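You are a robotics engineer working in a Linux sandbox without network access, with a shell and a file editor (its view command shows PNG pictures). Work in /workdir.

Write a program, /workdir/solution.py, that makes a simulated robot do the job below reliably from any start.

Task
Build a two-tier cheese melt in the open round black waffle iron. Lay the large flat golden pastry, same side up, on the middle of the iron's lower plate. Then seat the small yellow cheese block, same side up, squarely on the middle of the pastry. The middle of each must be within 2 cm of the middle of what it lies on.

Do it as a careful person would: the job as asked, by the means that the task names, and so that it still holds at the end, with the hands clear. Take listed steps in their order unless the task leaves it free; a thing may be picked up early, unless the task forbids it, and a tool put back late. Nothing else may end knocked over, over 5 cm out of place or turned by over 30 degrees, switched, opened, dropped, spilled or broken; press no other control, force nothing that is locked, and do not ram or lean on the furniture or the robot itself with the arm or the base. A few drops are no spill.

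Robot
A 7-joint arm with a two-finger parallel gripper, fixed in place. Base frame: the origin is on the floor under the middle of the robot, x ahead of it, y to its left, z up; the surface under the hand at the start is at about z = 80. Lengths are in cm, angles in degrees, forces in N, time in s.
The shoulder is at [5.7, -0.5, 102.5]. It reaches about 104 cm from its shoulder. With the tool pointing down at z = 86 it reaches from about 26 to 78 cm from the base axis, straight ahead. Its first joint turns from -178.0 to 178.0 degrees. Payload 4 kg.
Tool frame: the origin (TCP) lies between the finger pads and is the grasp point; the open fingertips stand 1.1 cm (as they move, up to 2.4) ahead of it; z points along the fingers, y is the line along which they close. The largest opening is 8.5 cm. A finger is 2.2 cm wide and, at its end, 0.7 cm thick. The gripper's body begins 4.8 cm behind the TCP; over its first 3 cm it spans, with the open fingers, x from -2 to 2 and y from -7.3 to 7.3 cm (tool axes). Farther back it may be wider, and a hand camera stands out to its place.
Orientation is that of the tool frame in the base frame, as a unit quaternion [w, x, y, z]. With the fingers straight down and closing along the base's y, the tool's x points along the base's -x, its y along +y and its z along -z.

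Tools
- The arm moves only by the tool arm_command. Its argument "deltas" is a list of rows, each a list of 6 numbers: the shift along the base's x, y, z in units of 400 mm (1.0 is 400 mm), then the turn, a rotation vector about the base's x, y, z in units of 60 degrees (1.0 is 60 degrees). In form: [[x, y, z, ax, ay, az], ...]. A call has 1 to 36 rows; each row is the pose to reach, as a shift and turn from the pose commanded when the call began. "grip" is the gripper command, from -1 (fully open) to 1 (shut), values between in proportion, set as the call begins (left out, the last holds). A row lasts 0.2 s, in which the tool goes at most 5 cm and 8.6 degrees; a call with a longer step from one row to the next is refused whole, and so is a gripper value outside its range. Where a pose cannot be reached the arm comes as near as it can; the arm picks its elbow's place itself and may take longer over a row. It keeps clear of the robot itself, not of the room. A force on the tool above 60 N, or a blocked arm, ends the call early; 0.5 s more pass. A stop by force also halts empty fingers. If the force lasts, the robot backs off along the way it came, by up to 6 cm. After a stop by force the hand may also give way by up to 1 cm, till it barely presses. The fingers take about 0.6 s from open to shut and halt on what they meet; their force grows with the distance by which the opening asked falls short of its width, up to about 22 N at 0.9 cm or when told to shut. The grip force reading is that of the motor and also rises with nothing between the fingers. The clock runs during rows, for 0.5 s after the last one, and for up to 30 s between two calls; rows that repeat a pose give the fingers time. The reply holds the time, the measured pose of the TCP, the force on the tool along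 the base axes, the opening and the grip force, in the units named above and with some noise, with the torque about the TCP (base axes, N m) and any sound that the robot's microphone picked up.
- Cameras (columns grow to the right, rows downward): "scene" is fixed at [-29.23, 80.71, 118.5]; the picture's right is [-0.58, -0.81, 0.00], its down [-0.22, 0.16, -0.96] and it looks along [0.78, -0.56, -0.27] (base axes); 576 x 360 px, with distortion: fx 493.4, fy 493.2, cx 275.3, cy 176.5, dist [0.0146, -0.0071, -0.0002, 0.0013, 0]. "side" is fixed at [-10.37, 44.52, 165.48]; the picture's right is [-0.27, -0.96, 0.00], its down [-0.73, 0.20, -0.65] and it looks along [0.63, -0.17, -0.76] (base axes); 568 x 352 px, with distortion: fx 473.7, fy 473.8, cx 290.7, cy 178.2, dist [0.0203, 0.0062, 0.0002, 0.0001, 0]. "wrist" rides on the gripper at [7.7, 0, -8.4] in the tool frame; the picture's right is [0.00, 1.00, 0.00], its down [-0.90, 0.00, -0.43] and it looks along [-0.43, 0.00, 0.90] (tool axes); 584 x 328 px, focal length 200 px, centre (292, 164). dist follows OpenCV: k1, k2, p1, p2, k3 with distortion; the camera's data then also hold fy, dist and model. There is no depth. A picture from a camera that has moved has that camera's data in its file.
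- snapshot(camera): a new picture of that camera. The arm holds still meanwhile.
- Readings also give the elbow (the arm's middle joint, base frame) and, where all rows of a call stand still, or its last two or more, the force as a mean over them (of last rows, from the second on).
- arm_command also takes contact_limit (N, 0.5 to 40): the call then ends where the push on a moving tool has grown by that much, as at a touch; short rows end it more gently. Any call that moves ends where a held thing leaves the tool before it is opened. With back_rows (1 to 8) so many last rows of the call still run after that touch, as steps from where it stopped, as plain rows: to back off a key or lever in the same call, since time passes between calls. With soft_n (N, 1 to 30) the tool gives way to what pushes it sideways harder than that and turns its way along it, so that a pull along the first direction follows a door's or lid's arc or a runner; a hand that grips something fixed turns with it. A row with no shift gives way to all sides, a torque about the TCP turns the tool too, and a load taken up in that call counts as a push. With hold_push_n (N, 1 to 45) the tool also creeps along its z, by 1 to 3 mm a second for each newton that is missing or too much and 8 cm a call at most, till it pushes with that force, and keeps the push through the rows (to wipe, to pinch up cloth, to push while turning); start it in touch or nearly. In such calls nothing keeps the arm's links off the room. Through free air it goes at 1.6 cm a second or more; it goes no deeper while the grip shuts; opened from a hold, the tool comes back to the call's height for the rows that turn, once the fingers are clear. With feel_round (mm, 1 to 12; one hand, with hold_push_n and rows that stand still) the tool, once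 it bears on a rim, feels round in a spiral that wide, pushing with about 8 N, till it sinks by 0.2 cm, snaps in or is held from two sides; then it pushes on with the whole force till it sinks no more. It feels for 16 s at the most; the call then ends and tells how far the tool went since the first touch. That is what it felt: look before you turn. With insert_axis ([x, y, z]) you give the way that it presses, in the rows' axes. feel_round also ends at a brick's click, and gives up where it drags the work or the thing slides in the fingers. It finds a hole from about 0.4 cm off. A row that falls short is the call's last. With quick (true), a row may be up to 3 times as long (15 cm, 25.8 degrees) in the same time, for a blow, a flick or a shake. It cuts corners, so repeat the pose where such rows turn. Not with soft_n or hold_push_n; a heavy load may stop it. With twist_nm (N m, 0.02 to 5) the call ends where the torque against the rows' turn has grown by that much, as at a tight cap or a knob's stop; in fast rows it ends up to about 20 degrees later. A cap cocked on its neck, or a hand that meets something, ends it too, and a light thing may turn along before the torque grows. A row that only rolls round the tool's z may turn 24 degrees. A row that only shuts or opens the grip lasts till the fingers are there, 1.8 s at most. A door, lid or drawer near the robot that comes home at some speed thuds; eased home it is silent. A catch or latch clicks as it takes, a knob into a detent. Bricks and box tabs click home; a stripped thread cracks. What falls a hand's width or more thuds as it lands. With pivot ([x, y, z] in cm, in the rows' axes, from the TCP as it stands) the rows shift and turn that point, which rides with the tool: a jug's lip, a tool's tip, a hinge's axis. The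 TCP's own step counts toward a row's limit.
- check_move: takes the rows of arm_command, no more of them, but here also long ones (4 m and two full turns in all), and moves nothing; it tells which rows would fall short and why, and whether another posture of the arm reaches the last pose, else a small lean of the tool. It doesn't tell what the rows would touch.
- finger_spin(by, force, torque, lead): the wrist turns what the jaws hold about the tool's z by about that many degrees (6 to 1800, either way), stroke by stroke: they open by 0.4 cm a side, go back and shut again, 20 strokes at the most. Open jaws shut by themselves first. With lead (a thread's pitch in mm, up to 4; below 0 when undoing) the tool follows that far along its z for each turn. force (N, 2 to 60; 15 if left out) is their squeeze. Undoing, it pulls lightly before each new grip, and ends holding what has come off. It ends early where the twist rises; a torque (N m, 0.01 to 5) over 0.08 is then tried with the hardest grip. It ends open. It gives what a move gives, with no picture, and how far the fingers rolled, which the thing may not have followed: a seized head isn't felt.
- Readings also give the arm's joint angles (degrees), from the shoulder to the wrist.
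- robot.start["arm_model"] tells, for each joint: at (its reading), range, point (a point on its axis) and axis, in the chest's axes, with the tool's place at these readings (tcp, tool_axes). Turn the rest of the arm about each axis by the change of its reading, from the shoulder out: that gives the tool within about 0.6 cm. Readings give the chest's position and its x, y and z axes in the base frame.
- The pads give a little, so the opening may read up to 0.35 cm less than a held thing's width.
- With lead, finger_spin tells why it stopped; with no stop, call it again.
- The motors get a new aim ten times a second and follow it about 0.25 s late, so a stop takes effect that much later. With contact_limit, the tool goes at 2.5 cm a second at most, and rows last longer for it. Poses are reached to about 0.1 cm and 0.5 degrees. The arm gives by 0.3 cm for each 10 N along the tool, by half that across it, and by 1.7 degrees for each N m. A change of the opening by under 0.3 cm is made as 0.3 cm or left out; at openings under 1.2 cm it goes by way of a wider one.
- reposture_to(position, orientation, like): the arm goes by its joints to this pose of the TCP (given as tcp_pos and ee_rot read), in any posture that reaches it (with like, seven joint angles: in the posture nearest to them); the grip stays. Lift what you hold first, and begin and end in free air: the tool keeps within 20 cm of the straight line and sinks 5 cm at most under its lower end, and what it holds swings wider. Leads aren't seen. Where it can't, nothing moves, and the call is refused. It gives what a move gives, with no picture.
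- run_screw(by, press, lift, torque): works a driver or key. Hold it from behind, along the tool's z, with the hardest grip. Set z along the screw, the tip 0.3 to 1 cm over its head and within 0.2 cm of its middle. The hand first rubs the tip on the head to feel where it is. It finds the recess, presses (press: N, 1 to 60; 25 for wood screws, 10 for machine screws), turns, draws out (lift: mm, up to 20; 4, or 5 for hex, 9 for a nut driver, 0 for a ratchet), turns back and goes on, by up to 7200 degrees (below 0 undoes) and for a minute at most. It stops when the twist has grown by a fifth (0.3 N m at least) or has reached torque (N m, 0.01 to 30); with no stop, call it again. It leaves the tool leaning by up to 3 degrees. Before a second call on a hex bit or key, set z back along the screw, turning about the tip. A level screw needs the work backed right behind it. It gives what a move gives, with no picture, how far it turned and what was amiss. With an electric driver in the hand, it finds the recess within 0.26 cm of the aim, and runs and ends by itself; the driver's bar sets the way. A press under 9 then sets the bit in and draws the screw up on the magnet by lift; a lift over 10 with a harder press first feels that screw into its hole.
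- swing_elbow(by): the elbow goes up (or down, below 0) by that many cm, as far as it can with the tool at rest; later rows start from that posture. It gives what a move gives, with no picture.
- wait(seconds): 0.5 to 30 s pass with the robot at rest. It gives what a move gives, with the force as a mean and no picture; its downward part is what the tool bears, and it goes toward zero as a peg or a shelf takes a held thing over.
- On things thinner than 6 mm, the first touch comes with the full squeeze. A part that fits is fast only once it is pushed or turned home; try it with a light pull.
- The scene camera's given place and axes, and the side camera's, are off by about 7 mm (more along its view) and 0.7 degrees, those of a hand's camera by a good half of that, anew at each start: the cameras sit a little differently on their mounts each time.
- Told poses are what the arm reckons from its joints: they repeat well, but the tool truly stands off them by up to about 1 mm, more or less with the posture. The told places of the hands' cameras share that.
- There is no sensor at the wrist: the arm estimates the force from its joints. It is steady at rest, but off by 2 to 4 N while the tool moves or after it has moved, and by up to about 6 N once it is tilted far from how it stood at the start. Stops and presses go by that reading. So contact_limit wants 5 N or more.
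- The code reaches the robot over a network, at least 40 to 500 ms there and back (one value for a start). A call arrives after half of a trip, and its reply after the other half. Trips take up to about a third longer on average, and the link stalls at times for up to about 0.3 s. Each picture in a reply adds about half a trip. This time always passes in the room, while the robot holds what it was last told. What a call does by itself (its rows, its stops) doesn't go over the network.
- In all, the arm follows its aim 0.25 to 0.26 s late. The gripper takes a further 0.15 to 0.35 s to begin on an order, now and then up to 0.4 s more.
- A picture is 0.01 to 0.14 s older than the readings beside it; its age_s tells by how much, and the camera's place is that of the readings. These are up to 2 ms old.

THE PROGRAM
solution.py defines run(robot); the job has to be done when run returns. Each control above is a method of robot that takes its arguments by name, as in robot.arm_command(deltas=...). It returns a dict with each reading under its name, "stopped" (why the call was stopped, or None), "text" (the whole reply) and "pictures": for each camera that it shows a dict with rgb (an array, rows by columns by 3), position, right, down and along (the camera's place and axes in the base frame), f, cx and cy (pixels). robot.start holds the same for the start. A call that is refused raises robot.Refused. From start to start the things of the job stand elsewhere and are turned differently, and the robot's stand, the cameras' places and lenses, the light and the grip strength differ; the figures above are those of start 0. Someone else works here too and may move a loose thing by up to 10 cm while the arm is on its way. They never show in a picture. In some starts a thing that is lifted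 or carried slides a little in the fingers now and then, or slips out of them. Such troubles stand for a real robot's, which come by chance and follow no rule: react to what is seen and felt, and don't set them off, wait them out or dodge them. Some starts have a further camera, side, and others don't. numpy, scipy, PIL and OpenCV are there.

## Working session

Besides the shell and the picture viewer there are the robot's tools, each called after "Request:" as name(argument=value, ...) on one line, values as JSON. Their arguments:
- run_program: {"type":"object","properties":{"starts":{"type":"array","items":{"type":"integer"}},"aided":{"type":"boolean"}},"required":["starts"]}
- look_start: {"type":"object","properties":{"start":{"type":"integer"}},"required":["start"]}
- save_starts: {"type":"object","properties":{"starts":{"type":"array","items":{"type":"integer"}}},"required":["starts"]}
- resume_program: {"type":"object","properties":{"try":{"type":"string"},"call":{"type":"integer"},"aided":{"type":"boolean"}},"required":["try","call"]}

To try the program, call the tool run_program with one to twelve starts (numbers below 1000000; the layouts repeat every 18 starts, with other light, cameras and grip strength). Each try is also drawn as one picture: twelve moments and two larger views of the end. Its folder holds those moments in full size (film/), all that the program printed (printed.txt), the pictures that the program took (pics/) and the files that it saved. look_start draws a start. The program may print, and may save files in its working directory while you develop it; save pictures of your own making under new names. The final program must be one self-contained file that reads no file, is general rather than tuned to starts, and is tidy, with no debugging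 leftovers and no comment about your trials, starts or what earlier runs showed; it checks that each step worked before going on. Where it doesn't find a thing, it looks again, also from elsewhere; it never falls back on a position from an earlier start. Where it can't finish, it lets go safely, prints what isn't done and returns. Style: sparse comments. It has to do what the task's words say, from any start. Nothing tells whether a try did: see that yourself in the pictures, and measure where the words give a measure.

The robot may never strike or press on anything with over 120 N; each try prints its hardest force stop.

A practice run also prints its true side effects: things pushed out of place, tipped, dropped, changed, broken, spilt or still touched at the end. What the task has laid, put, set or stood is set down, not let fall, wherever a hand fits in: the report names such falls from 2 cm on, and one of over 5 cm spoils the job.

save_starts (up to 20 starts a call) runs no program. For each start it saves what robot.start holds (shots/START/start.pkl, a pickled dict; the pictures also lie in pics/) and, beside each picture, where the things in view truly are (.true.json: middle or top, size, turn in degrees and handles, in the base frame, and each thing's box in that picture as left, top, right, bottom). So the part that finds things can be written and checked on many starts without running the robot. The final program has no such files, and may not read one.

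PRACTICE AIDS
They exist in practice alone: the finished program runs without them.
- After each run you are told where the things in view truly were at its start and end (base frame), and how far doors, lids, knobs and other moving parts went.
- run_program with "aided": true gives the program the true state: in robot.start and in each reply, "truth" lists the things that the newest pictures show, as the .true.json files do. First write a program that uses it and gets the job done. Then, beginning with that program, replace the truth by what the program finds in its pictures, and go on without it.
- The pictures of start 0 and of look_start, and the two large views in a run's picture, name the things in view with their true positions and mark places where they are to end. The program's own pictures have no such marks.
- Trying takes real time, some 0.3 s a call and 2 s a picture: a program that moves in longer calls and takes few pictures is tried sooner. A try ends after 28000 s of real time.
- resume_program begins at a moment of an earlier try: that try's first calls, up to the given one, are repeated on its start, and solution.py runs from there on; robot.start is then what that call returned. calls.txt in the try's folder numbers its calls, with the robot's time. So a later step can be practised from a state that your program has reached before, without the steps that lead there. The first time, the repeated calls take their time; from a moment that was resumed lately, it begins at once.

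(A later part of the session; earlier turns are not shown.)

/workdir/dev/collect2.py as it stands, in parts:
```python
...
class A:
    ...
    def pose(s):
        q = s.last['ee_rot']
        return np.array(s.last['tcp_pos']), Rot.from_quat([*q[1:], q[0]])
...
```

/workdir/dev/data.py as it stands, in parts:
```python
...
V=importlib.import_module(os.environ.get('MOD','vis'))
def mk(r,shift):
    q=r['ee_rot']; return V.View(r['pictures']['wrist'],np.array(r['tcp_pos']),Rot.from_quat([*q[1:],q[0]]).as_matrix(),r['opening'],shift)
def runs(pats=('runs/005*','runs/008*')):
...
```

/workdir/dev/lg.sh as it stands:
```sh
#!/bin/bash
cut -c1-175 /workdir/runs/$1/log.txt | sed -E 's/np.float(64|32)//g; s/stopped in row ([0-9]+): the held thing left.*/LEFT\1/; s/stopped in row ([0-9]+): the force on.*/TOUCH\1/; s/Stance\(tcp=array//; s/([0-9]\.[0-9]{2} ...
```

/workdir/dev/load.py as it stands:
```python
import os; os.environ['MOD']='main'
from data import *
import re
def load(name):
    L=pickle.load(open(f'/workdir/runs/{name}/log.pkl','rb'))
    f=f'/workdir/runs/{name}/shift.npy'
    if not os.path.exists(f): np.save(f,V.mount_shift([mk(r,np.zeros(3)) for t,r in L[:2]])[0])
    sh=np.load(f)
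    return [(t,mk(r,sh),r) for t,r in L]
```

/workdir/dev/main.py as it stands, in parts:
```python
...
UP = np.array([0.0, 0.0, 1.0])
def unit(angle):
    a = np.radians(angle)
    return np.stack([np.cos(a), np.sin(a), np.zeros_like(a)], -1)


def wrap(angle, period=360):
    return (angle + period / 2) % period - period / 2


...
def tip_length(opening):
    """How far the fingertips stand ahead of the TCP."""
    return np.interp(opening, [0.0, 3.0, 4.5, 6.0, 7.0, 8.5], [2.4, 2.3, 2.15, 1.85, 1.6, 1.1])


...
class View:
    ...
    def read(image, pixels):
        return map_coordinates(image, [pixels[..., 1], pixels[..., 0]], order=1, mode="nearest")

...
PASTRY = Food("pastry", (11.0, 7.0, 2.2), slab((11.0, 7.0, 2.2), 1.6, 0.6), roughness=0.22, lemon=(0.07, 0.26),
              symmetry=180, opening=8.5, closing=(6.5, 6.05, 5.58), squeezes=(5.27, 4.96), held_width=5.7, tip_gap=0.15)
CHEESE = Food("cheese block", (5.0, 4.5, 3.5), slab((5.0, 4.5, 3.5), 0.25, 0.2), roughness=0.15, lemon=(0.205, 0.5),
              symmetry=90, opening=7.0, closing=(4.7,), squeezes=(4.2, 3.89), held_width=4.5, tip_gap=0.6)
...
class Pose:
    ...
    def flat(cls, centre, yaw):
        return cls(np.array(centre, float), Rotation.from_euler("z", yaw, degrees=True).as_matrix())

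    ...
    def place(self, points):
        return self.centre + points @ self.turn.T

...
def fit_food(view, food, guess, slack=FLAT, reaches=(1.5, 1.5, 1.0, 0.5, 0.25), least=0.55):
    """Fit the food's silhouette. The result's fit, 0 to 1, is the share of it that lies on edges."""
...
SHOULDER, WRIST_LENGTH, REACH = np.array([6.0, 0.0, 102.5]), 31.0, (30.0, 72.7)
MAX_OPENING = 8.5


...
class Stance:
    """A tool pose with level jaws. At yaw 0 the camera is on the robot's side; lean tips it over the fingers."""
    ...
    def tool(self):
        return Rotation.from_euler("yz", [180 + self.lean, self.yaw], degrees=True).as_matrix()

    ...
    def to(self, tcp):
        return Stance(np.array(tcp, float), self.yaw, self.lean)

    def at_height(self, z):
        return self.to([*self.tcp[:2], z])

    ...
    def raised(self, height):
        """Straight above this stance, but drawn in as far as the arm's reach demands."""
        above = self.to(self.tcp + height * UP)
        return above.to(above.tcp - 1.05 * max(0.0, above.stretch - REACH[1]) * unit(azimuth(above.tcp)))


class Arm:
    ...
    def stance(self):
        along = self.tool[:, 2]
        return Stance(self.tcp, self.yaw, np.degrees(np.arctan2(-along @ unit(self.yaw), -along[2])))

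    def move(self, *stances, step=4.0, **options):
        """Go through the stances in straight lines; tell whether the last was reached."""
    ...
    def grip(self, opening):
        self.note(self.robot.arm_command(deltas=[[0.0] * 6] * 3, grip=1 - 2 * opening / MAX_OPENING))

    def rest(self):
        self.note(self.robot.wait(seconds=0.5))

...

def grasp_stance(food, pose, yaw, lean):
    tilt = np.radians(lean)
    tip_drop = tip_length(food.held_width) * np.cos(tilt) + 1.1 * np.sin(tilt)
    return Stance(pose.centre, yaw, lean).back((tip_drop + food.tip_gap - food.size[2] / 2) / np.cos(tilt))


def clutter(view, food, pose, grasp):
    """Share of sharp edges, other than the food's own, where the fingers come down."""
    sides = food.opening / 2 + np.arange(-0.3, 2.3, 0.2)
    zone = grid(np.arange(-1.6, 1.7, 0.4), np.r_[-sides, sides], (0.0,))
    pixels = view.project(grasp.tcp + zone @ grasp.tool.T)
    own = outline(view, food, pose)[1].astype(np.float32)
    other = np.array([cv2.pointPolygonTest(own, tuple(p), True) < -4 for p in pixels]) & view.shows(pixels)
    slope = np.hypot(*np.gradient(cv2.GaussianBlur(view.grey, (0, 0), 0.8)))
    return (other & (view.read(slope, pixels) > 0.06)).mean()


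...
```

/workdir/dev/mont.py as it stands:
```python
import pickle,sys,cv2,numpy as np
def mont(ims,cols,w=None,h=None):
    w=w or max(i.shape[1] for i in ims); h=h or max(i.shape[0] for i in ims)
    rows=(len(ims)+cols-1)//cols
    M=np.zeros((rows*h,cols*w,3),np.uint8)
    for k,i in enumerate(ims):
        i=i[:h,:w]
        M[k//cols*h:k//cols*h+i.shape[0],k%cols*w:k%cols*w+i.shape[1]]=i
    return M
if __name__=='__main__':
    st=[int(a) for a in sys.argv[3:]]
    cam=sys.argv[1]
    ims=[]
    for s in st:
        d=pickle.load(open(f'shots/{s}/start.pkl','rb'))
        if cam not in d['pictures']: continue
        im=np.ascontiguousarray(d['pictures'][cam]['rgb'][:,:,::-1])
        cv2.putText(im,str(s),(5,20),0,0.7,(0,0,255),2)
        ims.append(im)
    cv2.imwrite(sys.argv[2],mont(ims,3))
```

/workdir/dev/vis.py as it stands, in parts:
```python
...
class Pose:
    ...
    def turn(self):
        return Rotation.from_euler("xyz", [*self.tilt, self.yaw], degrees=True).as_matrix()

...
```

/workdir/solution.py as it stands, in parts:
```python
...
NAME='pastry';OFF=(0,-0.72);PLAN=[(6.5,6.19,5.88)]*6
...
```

Request:
resume_program(try="012_start37", call=10, aided=true)

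```text
start 37: the program ran to its end; ended at 157 s after 102 calls; force stops 0; side effects: none; picture: runs/020_start37/film.png
truly, at the start (base frame, cm): cheese pastry middle [33.0, 70.9, 81.1], turned -90.0 degrees; waffle iron plate top [63.5, 26.5, 84.1], turned -90.0 degrees; yellow cheese block middle [36.6, 35.1, 81.7], turned 14.0 degrees; white cheese piece middle [35.0, 14.0, 81.5], turned -90.0 degrees
truly, at the end (base frame, cm): cheese pastry middle [33.1, 72.0, 81.1], turned -90.0 degrees; waffle iron plate top [63.5, 26.5, 84.1], turned -90.0 degrees; yellow cheese block middle [36.6, 35.1, 81.7], turned 14.0 degrees; pail handle middle [32.4, 106.5, 75.2], turned to -0.0 degrees (shut 0.0, open 234.0); glass plate middle [43.0, 107.0, 96.7], turned -90.0 degrees; mince toast middle [43.0, 107.0, 97.8], turned -20.0 degrees; olive tongs arm middle [64.7, 48.5, 88.8], turned to -0.0 degrees (shut 0.0, open 7.0); olive tongs middle [66.6, 50.4, 90.7], turned -85.0 degrees; olives pail middle [66.0, 46.8, 87.5], turned -28.0 degrees; pail lid middle [30.0, 113.0, 81.7], turned 80.0 degrees; baking tray middle [53.5, 107.5, 96.2], turned 0.0 degrees; yoghurt pail middle [30.0, 113.0, 73.4], turned 80.0 degrees
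truly, parts that move: olive tongs arm turns from 0 (shut) to 7 (open) degrees: -0 at the start, -0 to -0 on the way, -0 at the end; waffle iron lid turns from 0 (shut) to 84 (open) degrees: 84 at the start, 84 to 84 on the way, 84 at the end; grill tray slides from 0 (shut) to 190 (open) mm: 0 at the start, 0 to 0 on the way, 0 at the end; pail handle turns from 0 (shut) to 234 (open) degrees: -0 at the start, -0 to -0 on the way, -0 at the end; pail handle turns from 0 (shut) to 234 (open) degrees: -0 at the start, -0 to -0 on the way, -0 at the end; pail handle turns from 0 (shut) to 234 (open) degrees: -0 at the start, -0 to -0 on the way, -0 at the end
(6.5, 6.19, 5.88) 6.55/1.1 6.22/2.4 6.92/0.0L 6.03/3.2 6.03/3.2 | 6.03/2.8 6.03/2.2 6.03/3.0 6.03/1.9 6.03/2.9 [ 0.   0.8 -1.3] 0
(6.5, 6.19, 5.88) 6.55/1.0 6.22/2.3 5.85/18.6L 6.03/1.7 5.44/9.5 | 5.96/2.4 5.96/1.7 5.96/2.6 5.99/2.2 5.96/2.0 [ 0.   1.  -1.4] 1
(6.5, 6.19, 5.88) 6.51/0.3 6.10/1.5 5.96/2.9 5.96/2.6 5.96/2.9 | 5.92/2.1 5.92/2.1 5.92/2.5 5.92/2.2 5.92/2.1 [ 0.1  0.8 -1.2] 1
(6.5, 6.19, 5.88) 6.55/0.6 6.33/4.6L 7.10/0.0L 5.99/2.6 5.99/2.1 | 5.99/1.5 5.99/1.3 5.99/2.4 5.99/2.0 5.99/2.7 [ 0.   1.  -1.3] 0
(6.5, 6.19, 5.88) 6.51/1.0 6.10/2.0 5.96/2.3 5.96/2.7 5.96/3.4 | 5.92/2.3 5.92/2.2 5.92/2.3 5.92/3.0 5.92/1.9 [ 0.   0.9 -1.3] 0
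(6.5, 6.19, 5.88) 6.55/0.6 6.14/2.2 5.96/2.2 5.96/2.6 5.96/3.2 | 5.96/2.4 5.96/2.0 5.96/2.2 5.96/2.1 5.96/2.6 [ 0.   0.7 -1.2] 0
```

```bash
cd /workdir; cat > dev/exp_slip.py <<'EOF'

import pickle
def run(robot):
    a=Arm(robot); L=[]
    def s(): r=a.reply; return f"{r['grasp_force']:.1f}{'L' if r['stopped'] else ''}"
    def truth(name,tag):
        r=robot.snapshot(camera='wrist'); t=[t for t in r['truth'] if name in t['name']]
        L.append((tag,{**a.reply,**r})); return t[0] if t else None
    g=a.stance
    for asks in PLAN:
        t=truth(NAME,'open')
        if t is None or t['tilt']>5 or abs(t['centre'][2]-Z0)>.3: print('odd',t); break
        yaw=g.yaw+wrap(t['yaw']-g.yaw,90)
        g=grasp_stance(FOOD,Pose.flat(t['centre'],0),yaw,round(g.lean))
        a.move(g.at_height(a.tcp[2])); truth(NAME,'open'); a.move(g,step=1.0)
        out=[]
        for ask in asks: a.grip(ask); out.append(s())
        for _ in range(2): a.rest(); out.append(s())
        out.append("|")
        far=g.to(g.tcp+FAR); last=None
        home=g.to([*HOME,g.tcp[2]])
        for goal,step in ((g.raised(1.5),0.75),(g.raised(5.3),3),(far,3),(home.raised(5.3),3),(far,3),(home.raised(5.3),3)):
            a.move(goal,step=step); out.append(s())
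            if a.grip_force<0.6:
                a.rest()
                if a.grip_force<0.6: break
            t=truth(NAME,'held'); k=(round(t['centre'][2]-a.tcp[2],1),t['tilt'])
            if last is None or abs(k[0]-last[0])>.15 or abs(k[1]-last[1])>2: out.append(f'[{k[0]} t{k[1]}]'); last=k
        print(' '.join(out))
        if a.grip_force>0.6: a.move(a.stance.at_height(g.tcp[2]+2.5));a.move(a.stance.at_height(g.tcp[2]),step=0.3,contact_limit=5)
        a.grip(8.5); a.move(a.stance.at_height(89))
    pickle.dump(L,open('log.pkl','wb'))
EOF
(cat dev/main.py; echo "NAME='pastry';FOOD=PASTRY;Z0=81.1;HOME=(40,66);FAR=np.array([-2,-16,5.3]);PLAN=[(6.5,6.19,5.88)]*9"; cat dev/exp_slip.py) > solution.py
```

```text
(no output)
```

Request:
resume_program(try="012_start45", call=15, aided=true)

```text
start 45: the program ran to its end; ended at 381 s after 217 calls; force stops 0; side effects: none; picture: runs/021_start45/film.png
truly, at the start (base frame, cm): cheese pastry middle [36.8, 72.6, 81.1], turned -90.0 degrees; waffle iron plate top [63.5, 26.5, 84.1], turned -90.0 degrees; yellow cheese block middle [34.7, 33.6, 81.7], turned -127.0 degrees; white cheese piece middle [35.0, 14.0, 81.5], turned -90.0 degrees
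truly, at the end (base frame, cm): cheese pastry middle [39.7, 66.9, 81.1], turned -75.0 degrees; waffle iron plate top [63.5, 26.5, 84.1], turned -90.0 degrees; yellow cheese block middle [34.7, 33.6, 81.7], turned -127.0 degrees; olive tongs arm middle [64.7, 48.5, 88.8], turned to -0.0 degrees (shut 0.0, open 7.0); olive tongs middle [66.6, 50.4, 90.7], turned -85.0 degrees; olives pail middle [66.0, 46.8, 87.5], turned -28.0 degrees; glass plate middle [43.0, 107.0, 96.7], turned -90.0 degrees; mince toast middle [43.0, 107.0, 97.8], turned -20.0 degrees; pail handle middle [32.4, 106.5, 75.2], turned to -0.0 degrees (shut 0.0, open 234.0); baking tray middle [53.5, 107.5, 96.2], turned 0.0 degrees
truly, parts that move: olive tongs arm turns from 0 (shut) to 7 (open) degrees: -0 at the start, -0 to -0 on the way, -0 at the end; pail handle turns from 0 (shut) to 234 (open) degrees: -0 at the start, -0 to -0 on the way, -0 at the end; waffle iron lid turns from 0 (shut) to 84 (open) degrees: 84 at the start, 84 to 84 on the way, 84 at the end
0.2 2.5 4.3 4.3 3.8 | 3.8 [-1.4 t0] 3.1 4.0 3.7 3.7 [-1.5 t3] 3.4
1.0 2.7 4.1 4.3 4.1 | 3.5 [-1.3 t0] 6.1 [-2.7 t47] 3.1 [-2.8 t51] 2.9 2.7 3.5 [-2.8 t48]
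1.0 3.1 3.8 4.2 4.5 | 3.5 [-1.3 t1] 3.7 3.4 3.4 3.8 3.5
1.0 3.2 4.2 4.6 4.1 | 3.7 [-1.3 t1] 3.7 3.7 [-1.7 t3] 3.4 3.5 3.5
0.8 2.5 4.0 4.2 4.0 | 4.0 [-1.4 t0] 4.0 4.1 3.9 3.7 3.1
0.6 3.1 3.6 3.9 3.7 | 3.6 [-1.3 t0] 4.3 0.2L
0.8 2.6 3.8 3.8 3.8 | 3.3 [-1.3 t0] 4.1 3.3 [-1.8 t3] 3.5L [-2.0 t11] 3.3 3.4 [-1.8 t10]
1.1L 3.0 4.1 3.7 3.3 | 3.7 [-1.5 t1] 4.5 [-2.8 t50] 2.6 3.2 3.0 3.1
1.3L 2.5 3.9 4.2 4.0 | 3.5 [-1.7 t10] 0.6 [-2.9 t49] 3.4 [-3.0 t46] 3.1 3.1 3.0
```

```bash
cd /workdir; cat > /tmp/s.py <<'EOF'
import pickle,cv2,numpy as np,sys
sys.path.insert(0,'/workdir/dev')
from mont import mont
L=pickle.load(open('/workdir/runs/021_start45/log.pkl','rb'))
ims=[];last=None
for k,(tag,r) in enumerate(L):
    if tag!='held': continue
    t=[t for t in r['truth'] if 'pastry' in t['name']][0]
    key=t['tilt']//4
    if key!=last:
        im=np.ascontiguousarray(r['pictures']['wrist']['rgb'][:,:,::-1]); cv2.putText(im,f"{k} {(np.array(t['centre'])-r['tcp_pos']).round(1)} t{t['tilt']} foot {t['foot_top_z'][0]-r['tcp_pos'][2]:.1f}",(5,20),0,0.6,(0,0,255),2); ims.append(im)
    last=key
print(len(ims)); cv2.imwrite('/tmp/a.png',mont(ims[:9],3))
EOF
python3 /tmp/s.py
```

```text
12
```

View /tmp/a.png

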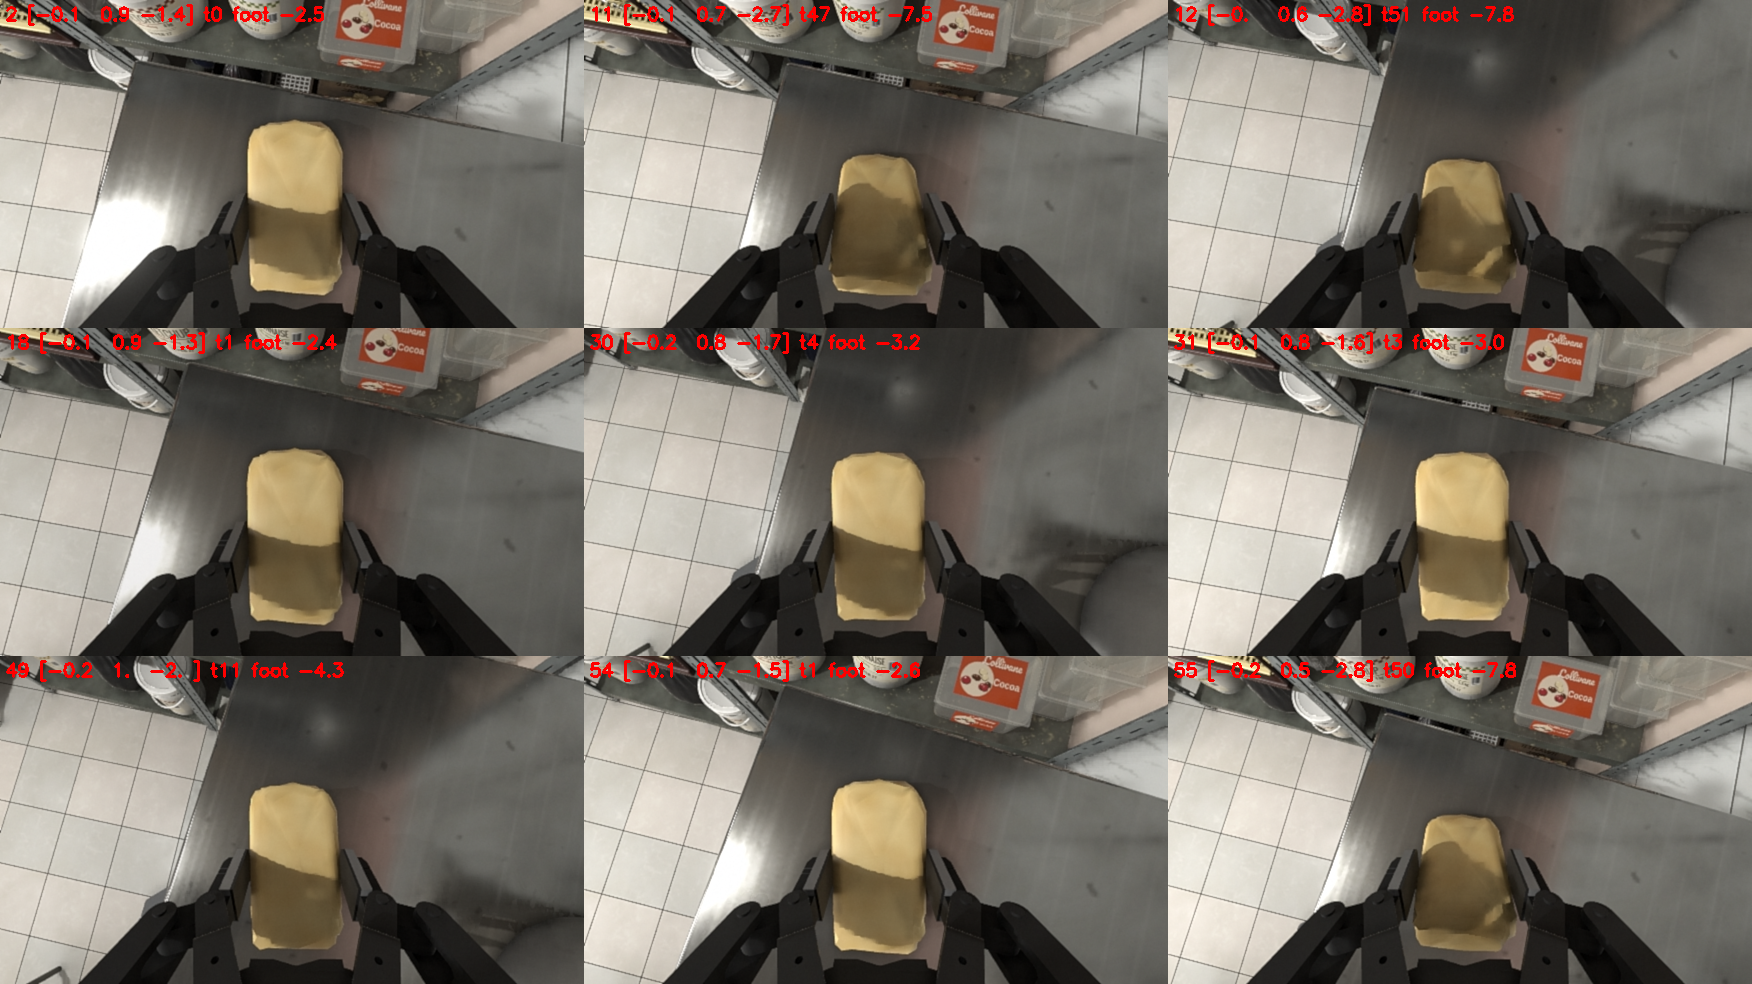

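```bash
cd /workdir; cp dev/main.py dev/main_v2.py; python3 - <<'EOF'
s=open('dev/main.py').read()
old=s[s.index('def grasp_stance'):s.index('def clutter')]
new='''def grasp_stance(food, pose, yaw, lean):
    """Puts the lowest point of the pads beside the food's middle, so that it stays balanced if it slides."""
    stance = Stance(pose.centre - (food.size[2] / 2 - food.tip_gap) * UP, yaw, lean)
    lowest = np.array([-PAD_HALF_WIDTH if lean else 0.0, 0.0, tip_length(food.held_width)])
    return stance.to(stance.tcp - stance.tool @ lowest)


'''
s=s.replace(old,new).replace("MAX_OPENING = 8.5\n","MAX_OPENING, PAD_HALF_WIDTH = 8.5, 1.1\n").replace("held_width=5.7","held_width=6.0")
open('dev/main.py','w').write(s)
EOF
(cat dev/main.py; echo "NAME='pastry';FOOD=PASTRY;Z0=81.1;HOME=(40,66);FAR=np.array([-2,-16,5.3]);PLAN=[(6.5,6.19,5.88)]*14"; cat dev/exp_slip.py) > solution.py
```

```text
(no output)
```

Request:
resume_program(try="012_start45", call=15, aided=true)

```text
start 45: the program ran to its end; ended at 572 s after 328 calls; force stops 0; side effects: none; picture: runs/022_start45/film.png
truly, at the start (base frame, cm): cheese pastry middle [36.8, 72.6, 81.1], turned -90.0 degrees; waffle iron plate top [63.5, 26.5, 84.1], turned -90.0 degrees; yellow cheese block middle [34.7, 33.6, 81.7], turned -127.0 degrees; white cheese piece middle [35.0, 14.0, 81.5], turned -90.0 degrees
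truly, at the end (base frame, cm): cheese pastry middle [40.0, 66.2, 81.1], turned -60.0 degrees; waffle iron plate top [63.5, 26.5, 84.1], turned -90.0 degrees; yellow cheese block middle [34.7, 33.6, 81.7], turned -127.0 degrees; olive tongs arm middle [64.7, 48.5, 88.8], turned to -0.0 degrees (shut 0.0, open 7.0); olive tongs middle [66.6, 50.4, 90.7], turned -85.0 degrees; olives pail middle [66.0, 46.8, 87.5], turned -28.0 degrees; glass plate middle [43.0, 107.0, 96.7], turned -90.0 degrees; mince toast middle [43.0, 107.0, 97.8], turned -20.0 degrees; pail handle middle [32.4, 106.5, 75.2], turned to -0.0 degrees (shut 0.0, open 234.0); baking tray middle [53.5, 107.5, 96.2], turned 0.0 degrees
truly, parts that move: olive tongs arm turns from 0 (shut) to 7 (open) degrees: -0 at the start, -0 to -0 on the way, -0 at the end; pail handle turns from 0 (shut) to 234 (open) degrees: -0 at the start, -0 to -0 on the way, -0 at the end; waffle iron lid turns from 0 (shut) to 84 (open) degrees: 84 at the start, 84 to 84 on the way, 84 at the end
0.5 2.6L 2.6 2.1 2.6 | 1.4 [-1.2 t8] 1.8 [-1.5 t11] 1.8 2.2 1.8 1.9
0.1L 2.0 3.2 3.2 2.8 | 2.5 [-1.6 t8] 2.0 2.2 [-1.9 t9] 1.9L [-5.4 t13] 0.1
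0.8 2.2 2.9 2.9 2.9 | 3.0 [-1.3 t3] 3.1 [-1.5 t8] 2.3 [-1.6 t14] 3.0 2.1 2.0
0.3L 1.8 2.8 2.9 2.9 | 3.0 [-1.3 t4] 2.1 2.3 [-1.5 t4] 2.4 [-1.8 t8] 2.1 2.3
0.7 2.0 3.1 2.7 3.2 | 2.7 [-1.5 t10] 2.8 2.3 2.8 2.6 2.2
0.5 1.4L 3.0 3.0 2.7 | 2.4 [-1.2 t0] 3.0 0.0L
0.0 2.1 3.1 3.0 2.7 | 2.5 [-1.2 t0] 2.2 2.1 2.5 2.4 2.7
0.8 1.9L 2.9 2.9 2.7 | 2.7 [-1.4 t5] 2.4 2.9 [-1.7 t10] 2.3 [-1.9 t11] 2.8 2.7
0.2 2.3 2.7 3.2 3.1 | 2.7 [-1.2 t3] 2.5 [-1.4 t8] 2.0 [-1.7 t14] 2.6 3.6L [-2.6 t47] 2.6 [-2.7 t53]
0.4 1.6 2.9 3.3 3.7 | 2.6 [-1.2 t1] 3.0 2.8 [-1.4 t4] 2.7 2.6 2.8 [-1.5 t9]
0.3L 1.5 2.8 2.4 2.5 | 1.8 [-1.2 t0] 2.5 [-1.4 t0] 1.6 2.7 [-1.2 t0] 2.6 [-1.4 t0] 2.1
0.8 1.1L 2.9L 2.2 2.8 | 2.1 [-1.5 t9] 2.3 2.4 2.4 2.2 2.0
0.2 1.4 2.9 2.6 3.5 | 1.8 [-1.2 t1] 0.0L
0.8 1.8 2.8 2.9 2.7 | 1.7 [-1.4 t9] 2.3 [-1.6 t15] 2.8 2.1 [-1.8 t21] 2.2 2.2
```

```bash
cd /workdir; sed -n 335,362p dev/main.py; cat dev/data.py
```

```text
        slopes = np.array([misses(v + nudge) - miss for nudge in 1e-3 * np.eye(7)]).T / 1e-3
        step = np.zeros(7)
        for _ in range(6):
            weights = 0.25 / (1 + ((miss + slopes @ step) / (1 + 3 * reach)) ** 2)
            step = -np.linalg.solve(slopes.T * weights @ slopes + np.eye(7), slopes.T * weights @ miss + v)
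        v = v + step
    pose = posed(v)
    allowed = 0.8 + food.roughness * view.scale(pose.centre)
    if has_colour(view, food, pose):
        pose.fit = np.exp(-0.5 * (misses(v) / allowed) ** 2).sum() / 72 / max(shown, least)
    return pose


def has_colour(view, food, pose):
    """Whether the food's colour fills the silhouette."""
    pixels = outline(view, food, pose)[1]
    middle = pixels.mean(0)
    core, border = (ring[view.shows(ring)] for ring in (middle + k * (pixels - middle) for k in (0.45, 0.82)))
    if len(border) < 12:
        return False
    yellow, lemon = (np.median(view.read(image, border)) for image in (view.yellow, view.lemon))
    gaps = view.read(view.yellow, np.vstack([core, border])) < 0.4 * yellow
    return food.lemon[0] < lemon < food.lemon[1] and gaps.mean() < 0.2


def yellow_patches(view):
    """Outlines of the yellow regions, whole and split into their paler and deeper parts."""
    def cleaned(mask):
import pickle,glob,sys,numpy as np,os,importlib
from scipy.spatial.transform import Rotation as Rot
sys.path[:0]=['/workdir/dev','/workdir']
V=importlib.import_module(os.environ.get('MOD','vis'))
def mk(r,shift):
    q=r['ee_rot']; return V.View(r['pictures']['wrist'],np.array(r['tcp_pos']),Rot.from_quat([*q[1:],q[0]]).as_matrix(),r['opening'],shift)
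def runs(pats=('runs/005*','runs/008*')):
    for d in sorted(sum((glob.glob('/workdir/'+p) for p in pats),[])):
        L=pickle.load(open(d+'/log.pkl','rb'))
        f=d+'/shift.npy'
        if not os.path.exists(f): np.save(f,V.mount_shift([mk(r,np.zeros(3)) for t,r in L[:3]])[0])
        sh=np.load(f); T={}; out=[]
        for t,r in L:
            T={**T,**{a['name']:a for a in r.get('truth') or []}}
            out.append((t,mk(r,sh),T,r))
        yield d.split('/')[-1],sh,out
```

```bash
cd /workdir/dev; cat > ev_held.py <<'EOF'
import os; os.environ['MOD']='main'
from data import *
from dataclasses import replace
from scipy.spatial.transform import Rotation
import time
UP=V.UP
sh=np.load('/workdir/runs/012_start45/shift.npy') if os.path.exists('/workdir/runs/012_start45/shift.npy') else np.array([0.3,-0.22,-0.38])
def est(view,food,nominal,width,slack,K):
    shape=replace(food,shape=food.shape*(1,width/K,1))
    pivot=view.tcp+view.tool@np.array([-1.1,0,1.85])
    out=[]
    for swing,sink in [(0,0),(0,0.8),(20,0.5),(-20,0.5),(45,1),(-45,1)]:
        R=Rotation.from_rotvec(swing*view.tool[:,1],degrees=True).as_matrix()
        g=V.Pose(pivot+R@(nominal.centre-sink*UP-pivot),R@nominal.turn)
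        out.append(V.fit_food(view,shape,g,slack,(1.0,1.0,0.6,0.3),least=0.35))
    return max(out,key=lambda p:p.fit),out
for K,slack in ((7.0,(.5,.5,.5,5,12,3)),(6.85,(.5,.5,.5,5,12,3)),(6.7,(.5,.5,.5,5,12,3))):
  E=[]
  for run,off in (('021_start45',0.72),('022_start45',0.0)):
    L=pickle.load(open(f'/workdir/runs/{run}/log.pkl','rb'))
    for k,(tag,r) in enumerate(L):
        if tag!='held' or k%2: continue
        t=[t for t in r['truth'] if 'pastry' in t['name']][0]
        v=mk(r,sh); yaw=np.degrees(np.arctan2(-v.tool[0,1],v.tool[1,1]))
        nom=V.Pose.flat(v.tcp-off*V.unit(yaw)-1.23*UP,yaw)
        p,_=est(v,V.PASTRY,nom,r['opening'],np.array(slack),K)
        pitch=np.degrees(np.arcsin(p.turn[2,0]))
        low=p.place(V.PASTRY.shape)[:,2].min()
        E.append((t['tilt'],pitch,*(p.centre-t['centre']),low-t['foot_top_z'][0],p.fit))
  E=np.array(E); np.set_printoptions(precision=2,suppress=True,linewidth=150)
  print(K,'tilt err',(abs(E[:,1])-E[:,0]).mean(),(abs(E[:,1])-E[:,0]).std(),'mean',E[:,2:].mean(0),'sd',E[:,2:].std(0))
print(E[:,[0,1,4,5,6]].round(1).tolist())
EOF
python3 ev_held.py
```

```text
7.0 tilt err 4.41929715556974 3.859671647397347 mean [-0.17 -0.15 -0.3  -0.58  0.96] sd [0.09 0.18 0.27 0.51 0.01]
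6.85 tilt err 2.1577634971719344 3.3132756191619936 mean [-0.2  -0.13 -0.41 -0.51  0.97] sd [0.08 0.14 0.34 0.52 0.01]
6.7 tilt err 0.14998071618925718 2.952591043040829 mean [-0.23 -0.11 -0.6  -0.54  0.97] sd [0.06 0.09 0.24 0.38 0.01]
[[0.0, -2.1, -0.6, -1.0, 1.0], [0.0, -0.2, -0.7, -0.9, 1.0], [3.0, 1.6, -0.7, -0.6, 1.0], [0.0, -2.8, -0.5, -0.9, 1.0], [51.0, 55.9, 0.1, 0.2, 1.0], [51.0, 55.4, -0.1, 0.1, 1.0], [1.0, -0.8, -0.6, -0.8, 1.0], [0.0, -0.5, -0.7, -0.9, 1.0], [0.0, -0.3, -0.8, -0.8, 1.0], [1.0, 2.6, -0.8, -1.0, 1.0], [3.0, -3.1, -0.6, -0.6, 1.0], [4.0, -2.1, -0.7, -0.5, 1.0], [0.0, -2.6, -0.6, -1.0, 1.0], [0.0, -0.8, -0.8, -0.8, 1.0], [0.0, -3.3, -0.6, -1.0, 1.0], [0.0, -1.2, -0.7, -0.9, 1.0], [0.0, -1.1, -0.7, -0.9, 1.0], [3.0, -1.9, -0.7, -0.7, 0.9], [11.0, 22.6, -0.5, -1.2, 1.0], [1.0, -1.1, -0.6, -0.8, 1.0], [49.0, 53.1, -0.1, 0.1, 1.0], [51.0, 55.5, 0.1, 0.2, 1.0], [10.0, 5.2, -0.8, -0.2, 1.0], [46.0, 50.6, 0.1, 0.1, 1.0], [47.0, 52.7, 0.2, 0.4, 1.0], [8.0, -5.3, -0.7, -0.5, 1.0], [11.0, -9.1, -0.7, -0.4, 1.0], [11.0, -9.0, -0.6, -0.4, 1.0], [8.0, -7.0, -0.6, -0.4, 1.0], [9.0, -7.4, -0.6, -0.3, 1.0], [3.0, -3.5, -0.7, -0.7, 0.9], [14.0, -10.1, -0.7, -0.3, 1.0], [16.0, -13.5, -0.6, -0.2, 1.0], [4.0, -4.3, -0.6, -0.6, 1.0], [4.0, -1.6, -0.7, -0.5, 1.0], [8.0, -5.8, -0.6, -0.3, 0.9], [10.0, -8.1, -0.6, -0.3, 1.0], [10.0, -7.3, -0.6, -0.3, 1.0], [11.0, -7.9, -0.6, -0.2, 1.0], [0.0, -0.9, -0.7, -0.8, 1.0], [0.0, -1.7, -0.8, -0.9, 1.0], [0.0, -1.4, -0.9, -1.0, 1.0], [0.0, -2.7, -0.8, -1.0, 1.0], [5.0, -4.3, -0.6, -0.4, 1.0], [10.0, -6.8, -0.6, -0.3, 1.0], [11.0, -8.7, -0.6, -0.2, 1.0], [3.0, -2.7, -0.8, -0.7, 1.0], [14.0, -10.0, -0.6, -0.3, 1.0], [47.0, -44.1, -0.7, -0.1, 0.9], [1.0, -3.5, -0.7, -1.0, 1.0], [4.0, -3.5, -0.7, -0.7, 1.0], [4.0, -2.5, -0.8, -0.6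, 1.0], [0.0, -3.3, -0.8, -1.0, 1.0], [0.0, -1.7, -0.9, -1.0, 1.0], [0.0, -2.3, -0.9, -1.0, 1.0], [9.0, -6.3, -0.6, -0.3, 1.0], [11.0, -8.2, -0.6, -0.3, 1.0], [10.0, -8.6, -0.6, -0.3, 1.0], [1.0, -4.7, -0.8, -1.1, 1.0], [15.0, -12.1, -0.6, -0.2, 1.0], [21.0, -18.0, -0.6, -0.2, 1.0], [21.0, -18.4, -0.6, -0.3, 1.0]]
```

```bash
cd /workdir/dev; sed -i 's/shape=food.shape\*(1,width\/K,1)/shape=food.shape*(SX,width\/K,1)/; s/^for K,slack in .*/for SX,K,slack in ((.97,7.0,(.5,.5,.5,5,12,3)),(.95,7.0,(.5,.5,.5,5,12,3)),(.95,7.15,(.5,.5,.5,5,12,3)),(.97,7.0,(.3,.3,.3,3,12,3))):/; /^print(E\[/d' ev_held.py; python3 ev_held.py; python3 - <<'EOF'
import os; os.environ['MOD']='main'
from data import *
from dataclasses import replace
# flat fits at close range with different model sizes
for sx,sy in ((1,1),(.97,.97),(.95,.97),(.97,1),(.95,.95)):
    F=[]
    food=replace(V.PASTRY,shape=V.PASTRY.shape*(sx,sy,1))
    for name,sh,out in runs(('runs/008*',)):
        for t,v,T,r in out:
            p=T.get('cheese pastry')
            if p is None or t not in('plook','pnear','pin','look','near','in') : continue
            q=V.fit_food(v,food,V.Pose.flat(p['centre'],p['yaw']),np.array([5,5,3,.1,.1,45]))
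            if q.fit>.6: F.append((q.centre[2]-p['centre'][2],q.fit))
    print(sx,sy,len(F),np.mean(F,0),np.std(F,0))
EOF
```

```text
7.0 tilt err 1.1121319881090284 2.9702222123439705 mean [-0.23 -0.07 -0.15 -0.16  0.97] sd [0.06 0.11 0.23 0.4  0.01]
7.0 tilt err -0.7852572548757689 2.8961409052609466 mean [-0.27  0.   -0.04  0.1   0.97] sd [0.06 0.08 0.21 0.37 0.01]
7.15 tilt err 0.9045054403824218 2.7087006782452394 mean [-0.24 -0.03  0.09  0.09  0.97] sd [0.06 0.1  0.21 0.39 0.01]
7.0 tilt err 1.1438876870882047 2.96383877585536 mean [-0.23 -0.06 -0.13 -0.13  0.97] sd [0.07 0.11 0.29 0.42 0.01]
1 1 24 [-0.52061849  0.9555302 ] [0.25674318 0.01602995]
0.97 0.97 24 [-0.05575998  0.95636583] [0.23727339 0.01532324]
0.95 0.97 24 [0.1670306  0.95741604] [0.2521853 0.0124261]
0.97 1 24 [-0.19080955  0.95343907] [0.2190601  0.01355917]
0.95 0.95 24 [0.25360514 0.95712752] [0.26371051 0.01521064]
```

```bash
cd /workdir; grep -n " 134.1 s" runs/012_start45/calls.txt; (cat dev/main.py; echo "NAME='yellow';FOOD=replace(CHEESE,tip_gap=0.35);Z0=81.7;HOME=(35,36);FAR=np.array([2,16,5.3]);PLAN=[(3.6,)]*14"; sed 's/for _ in range(2): a.rest(); out.append(s())/pass/' dev/exp_slip.py) > solution.py
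```

```text
66:66 134.1 s arm_command
```

Request:
resume_program(try="012_start45", call=66, aided=true)

```text
start 45: the program ran to its end; ended at 569 s after 282 calls; force stops 0; side effects: none; picture: runs/023_start45/film.png
truly, at the start (base frame, cm): cheese pastry middle [36.8, 72.6, 81.1], turned -90.0 degrees; waffle iron plate top [63.5, 26.5, 84.1], turned -90.0 degrees; yellow cheese block middle [34.7, 33.6, 81.7], turned -127.0 degrees; white cheese piece middle [35.0, 14.0, 81.5], turned -90.0 degrees
truly, at the end (base frame, cm): cheese pastry middle [66.1, 26.7, 85.7], turned 180.0 degrees; waffle iron plate top [63.5, 26.5, 84.1], turned -90.0 degrees; yellow cheese block middle [35.1, 35.1, 81.7], turned -170.0 degrees; white cheese piece middle [35.0, 14.0, 81.5], turned -90.0 degrees; waffle iron middle [62.8, 26.5, 83.0], turned -90.0 degrees; olive tongs arm middle [64.7, 48.5, 88.8], turned to -0.0 degrees (shut 0.0, open 7.0); olives pail middle [66.0, 46.8, 87.5], turned -28.0 degrees; olive tongs middle [66.6, 50.4, 90.7], turned -85.0 degrees; waffle iron lid middle [72.6, 26.5, 95.5], turned to 82.4 degrees (shut 0.0, open 84.0); waffle iron cord middle [61.3, 24.4, 56.5]
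truly, parts that move: waffle iron lid turns from 0 (shut) to 84 (open) degrees: 84 at the start, 82.4 to 84 on the way, 82.4 at the end; olive tongs arm turns from 0 (shut) to 7 (open) degrees: -0 at the start, -0 to -0 on the way, -0 at the end; grill tray slides from 0 (shut) to 190 (open) mm: 0 at the start, 0 to 0 on the way, 0 at the end
0.1 | 0.1
44.4 | 43.6 [-0.8 t0] 44.3 43.6 [-1.5 t19] 43.8 [-1.8 t24] 44.2 [-2.0 t28] 43.7
43.6 | 43.6 [-0.7 t0] 44.5 43.1 [-1.0 t5] 43.5 44.3 44.1
44.0 | 43.7 [-0.7 t0] 43.8 43.5 44.1 43.1 44.0
43.6 | 43.6 [-0.7 t0] 43.4 43.5 43.5 43.8 44.2
44.4 | 43.7 [-0.7 t0] 43.5 44.2 44.1 43.8 43.9
44.0 | 43.7 [-0.7 t0] 44.0 43.9 [-0.9 t3] 43.9 44.0 43.8
43.8 | 43.6 [-0.7 t0] 44.2 43.5 [-0.9 t4] 43.7 44.0 43.5 [-1.1 t7]
43.7 | 43.8 [-0.7 t0] 43.9 43.6 43.7 43.5 43.7
43.7 | 44.1 [-0.8 t0] 23.6 [-1.2 t7] 43.8 43.5 43.5 [-1.4 t11] 43.8
43.7 | 44.1 [-0.8 t0] 44.4 43.6 [-1.2 t11] 43.5 [-1.5 t14] 44.1 43.8
43.6 | 44.3 [-0.7 t1] 43.2 [-0.9 t3] 44.2 [-1.1 t8] 44.7 43.3 43.8
43.6 | 43.6 [-0.8 t0] 43.5 43.6 44.5 43.8 [-1.0 t4] 43.6
44.3 | 10.9 [-0.9 t0] 43.6 43.8 43.6 44.2 44.1
```

```bash
cd /workdir/dev; cat > ev_heldc.py <<'EOF'
import os; os.environ['MOD']='main'
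from data import *
from dataclasses import replace
from scipy.spatial.transform import Rotation
UP=V.UP
sh=np.array([0.3,-0.22,-0.38])
np.set_printoptions(precision=2,suppress=True,linewidth=150)
def est(view,food,nominal,slack,starts):
    out=[]
    for swing,sink in starts:
        R=Rotation.from_rotvec(swing*view.tool[:,1],degrees=True).as_matrix()
        g=V.Pose(nominal.centre-sink*UP,R@nominal.turn)
        out.append(V.fit_food(view,food,g,slack,(1.0,1.0,0.6,0.3),least=0.35))
    return max(out,key=lambda p:p.fit),out
L=pickle.load(open(f'/workdir/runs/023_start45/log.pkl','rb'))
for slack,starts in (((.5,.5,.5,10,10,3),[(0,0),(0,1.2),(20,0.6),(-20,0.6),(45,1.5),(-45,1.5)]),((.3,.3,.5,6,6,3),[(0,0),(0,1.2),(20,0.6),(-20,0.6),(45,1.5),(-45,1.5)]),((.3,.3,.5,6,6,3),[(0,0),(0,1.2),(20,0.6),(-20,0.6)])):
    E=[]
    for k,(tag,r) in enumerate(L):
        if tag!='held': continue
        t=[t for t in r['truth'] if 'yellow' in t['name']][0]
        v=mk(r,sh); yaw=np.degrees(np.arctan2(-v.tool[0,1],v.tool[1,1]))
        nom=V.Pose.flat(v.tcp-0.75*UP,yaw+(90 if r['opening']>4.72 else 0))
        p,_=est(v,V.CHEESE,nom,np.array(slack),starts)
        pitch=np.degrees(np.arcsin(-(p.turn[:,2]@V.unit(yaw))))
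        low=p.place(V.CHEESE.shape)[:,2].min()
        E.append((t['tilt'],pitch,*(p.centre-t['centre']),low-t['foot_top_z'][0],p.fit))
    E=np.array(E)
    print('tilt err',(abs(E[:,1])-E[:,0]).mean(),(abs(E[:,1])-E[:,0]).std(),'mean',E[:,2:].mean(0),'sd',E[:,2:].std(0))
print(E[::2,[0,1,4,5,6]].round(1).tolist())
EOF
python3 ev_heldc.py
```

```text
tilt err 6.227958869112901 9.782558801542356 mean [-0.14  0.07  0.1  -0.09  0.99] sd [0.09 0.21 0.21 0.28 0.01]
tilt err 12.178960484179983 11.173883961221648 mean [-0.19  0.34  0.34 -0.01  0.99] sd [0.09 0.22 0.23 0.33 0.01]
tilt err 12.178960484179983 11.173883961221648 mean [-0.19  0.34  0.34 -0.01  0.99] sd [0.09 0.22 0.23 0.33 0.01]
[[0.0, 26.2, 0.4, -0.4, 1.0], [19.0, -16.0, 0.0, 0.2, 1.0], [28.0, -28.0, 0.3, 0.5, 1.0], [0.0, -14.0, 0.8, 0.3, 1.0], [5.0, -3.7, 0.1, 0.1, 1.0], [5.0, -11.5, 0.4, 0.3, 1.0], [0.0, 27.1, 0.3, -0.4, 1.0], [0.0, -9.5, 0.4, 0.1, 1.0], [0.0, -8.4, 0.4, 0.1, 1.0], [0.0, -5.4, 0.5, 0.3, 1.0], [1.0, -8.1, 0.4, 0.1, 1.0], [0.0, 27.6, 0.3, -0.6, 1.0], [0.0, 27.5, 0.4, -0.5, 1.0], [0.0, 29.0, 0.3, -0.5, 1.0], [0.0, -10.0, 0.5, 0.1, 1.0], [0.0, -5.2, 0.2, 0.1, 1.0], [3.0, 28.3, 0.3, -0.4, 1.0], [3.0, -2.7, 0.1, 0.1, 1.0], [0.0, 23.8, 0.3, -0.4, 1.0], [4.0, -11.9, 0.5, 0.2, 1.0], [3.0, -11.0, 0.5, 0.2, 1.0], [0.0, 22.4, 0.3, -0.4, 1.0], [0.0, 26.2, 0.2, -0.6, 1.0], [0.0, -7.2, 0.4, 0.0, 1.0], [0.0, 23.8, 0.3, -0.3, 1.0], [7.0, -2.8, -0.0, 0.1, 1.0], [11.0, -8.1, 0.1, 0.2, 1.0], [0.0, -7.9, 0.4, 0.1, 1.0], [11.0, -16.3, 0.5, 0.4, 1.0], [14.0, -12.5, 0.1, 0.2, 1.0], [1.0, -8.1, 0.3, 0.1, 1.0], [8.0, -6.0, 0.1, 0.1, 1.0], [8.0, -6.2, 0.1, 0.2, 1.0], [0.0, 27.8, 0.3, -0.5, 1.0], [2.0, 27.4, 0.3, -0.5, 1.0], [4.0, -3.5, 0.0, 0.0, 1.0], [0.0, 24.9, 0.2, -0.5, 1.0], [2.0, -1.3, 0.1, 0.1, 1.0], [2.0, -0.6, 0.0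, 0.0, 1.0]]
```

```bash
cd /workdir/dev; python3 - <<'EOF'
from load import *
import cv2
from mont import mont
L=load('012_start42')
print([(k,t) for k,(t,v,r) in enumerate(L)])
ims=[]
for k in (1,2,13,14,15,16):
    t,v,r=L[k]
    rgb=r['pictures']['wrist']['rgb']
    tones=np.log(rgb.astype(float)+35); print(k,np.median(tones-tones[...,1:2],axis=(0,1)).round(2))
    im=np.ascontiguousarray(rgb[:,:,::-1]); cv2.putText(im,f'{k} {t}',(5,20),0,0.6,(0,0,255),2); ims.append(im)
cv2.imwrite('/tmp/a.png',mont(ims,3))
EOF
./lg.sh 012_start42 | grep -E "pic|spot cheese" | tr '\n' ' ' | cut -c1-1500
```

```text
[(0, 'start'), (1, 'survey'), (2, 'find_iron'), (3, 'aim'), (4, 'descend'), (5, 'aim'), (6, 'aim'), (7, 'descend'), (8, 'descend'), (9, 'deliver'), (10, 'deliver'), (11, 'inspect'), (12, 'survey'), (13, 'aim'), (14, 'survey'), (15, 'survey'), (16, 'aim'), (17, 'survey'), (18, 'survey'), (19, 'survey'), (20, 'survey'), (21, 'survey'), (22, 'survey'), (23, 'survey')]
1 [ 0.08  0.   -0.09]
2 [ 0.08  0.   -0.09]
13 [ 0.08  0.   -0.1 ]
14 [ 0.08  0.   -0.09]
15 [ 0.08  0.   -0.08]
16 [ 0.07  0.   -0.09]
  pic 1 survey     spot cheese block None   pic 2 find_iron   pic 3 aim   pic 4 descend   pic 5 aim   pic 6 aim   pic 7 descend   pic 8 descend   pic 9 deliver   pic 10 deliver   pic 11 inspect     spot cheese block None     spot cheese block None   pic 12 survey     spot cheese block [63.93 41.14 81.75] yaw 16.8 tilt 0 fit 0.69   pic 13 aim     spot cheese block None     spot cheese block None   pic 14 survey     spot cheese block None   pic 15 survey     spot cheese block [34.95 39.92 81.75] yaw 150.6 tilt 0 fit 0.96   pic 16 aim     spot cheese block None     spot cheese block None   pic 17 survey     spot cheese block None   pic 18 survey     spot cheese block None   pic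 19 survey     spot cheese block None   pic 20 survey     spot cheese block None   pic 21 survey     spot cheese block None   pic 22 survey     spot cheese block None   pic 23 survey     spot cheese block None     spot cheese block None 
```

View /tmp/a.png

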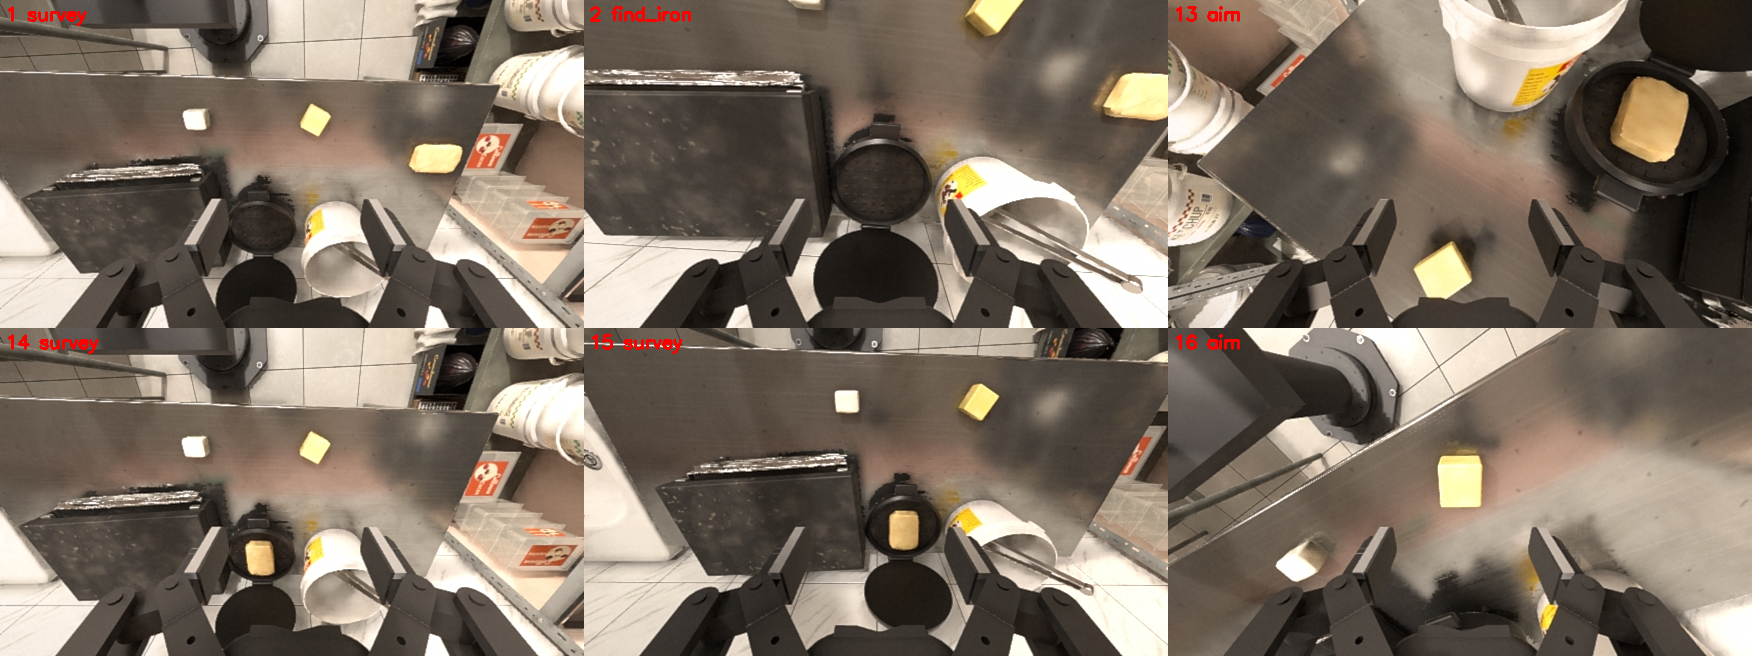

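Request:
save_starts(starts=[200,201,202,203,204,205,206,207,208,209,210,211,212,213,214,215,216,217,218,219])

```text
shots/200: start.pkl, pics/000_scene.true.json, pics/000_wrist.true.json, pics/000_side.true.json
shots/201: start.pkl, pics/000_scene.true.json, pics/000_wrist.true.json, pics/000_side.true.json
shots/202: start.pkl, pics/000_scene.true.json, pics/000_wrist.true.json, pics/000_side.true.json
shots/203: start.pkl, pics/000_scene.true.json, pics/000_wrist.true.json, pics/000_side.true.json
shots/204: start.pkl, pics/000_scene.true.json, pics/000_wrist.true.json, pics/000_side.true.json
shots/205: start.pkl, pics/000_scene.true.json, pics/000_wrist.true.json, pics/000_side.true.json
shots/206: start.pkl, pics/000_scene.true.json, pics/000_wrist.true.json, pics/000_side.true.json
shots/207: start.pkl, pics/000_scene.true.json, pics/000_wrist.true.json, pics/000_side.true.json
shots/208: start.pkl, pics/000_scene.true.json, pics/000_wrist.true.json, pics/000_side.true.json
shots/209: start.pkl, pics/000_scene.true.json, pics/000_wrist.true.json, pics/000_side.true.json
shots/210: start.pkl, pics/000_scene.true.json, pics/000_wrist.true.json, pics/000_side.true.json
shots/211: start.pkl, pics/000_scene.true.json, pics/000_wrist.true.json, pics/000_side.true.json
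shots/212: start.pkl, pics/000_scene.true.json, pics/000_wrist.true.json, pics/000_side.true.json
shots/213: start.pkl, pics/000_scene.true.json, pics/000_wrist.true.json, pics/000_side.true.json
shots/214: start.pkl, pics/000_scene.true.json, pics/000_wrist.true.json, pics/000_side.true.json
shots/215: start.pkl, pics/000_scene.true.json, pics/000_wrist.true.json, pics/000_side.true.json
shots/216: start.pkl, pics/000_scene.true.json, pics/000_wrist.true.json, pics/000_side.true.json
shots/217: start.pkl, pics/000_scene.true.json, pics/000_wrist.true.json, pics/000_side.true.json
shots/218: start.pkl, pics/000_scene.true.json, pics/000_wrist.true.json, pics/000_side.true.json
shots/219: start.pkl, pics/000_scene.true.json, pics/000_wrist.true.json, pics/000_side.true.json
```

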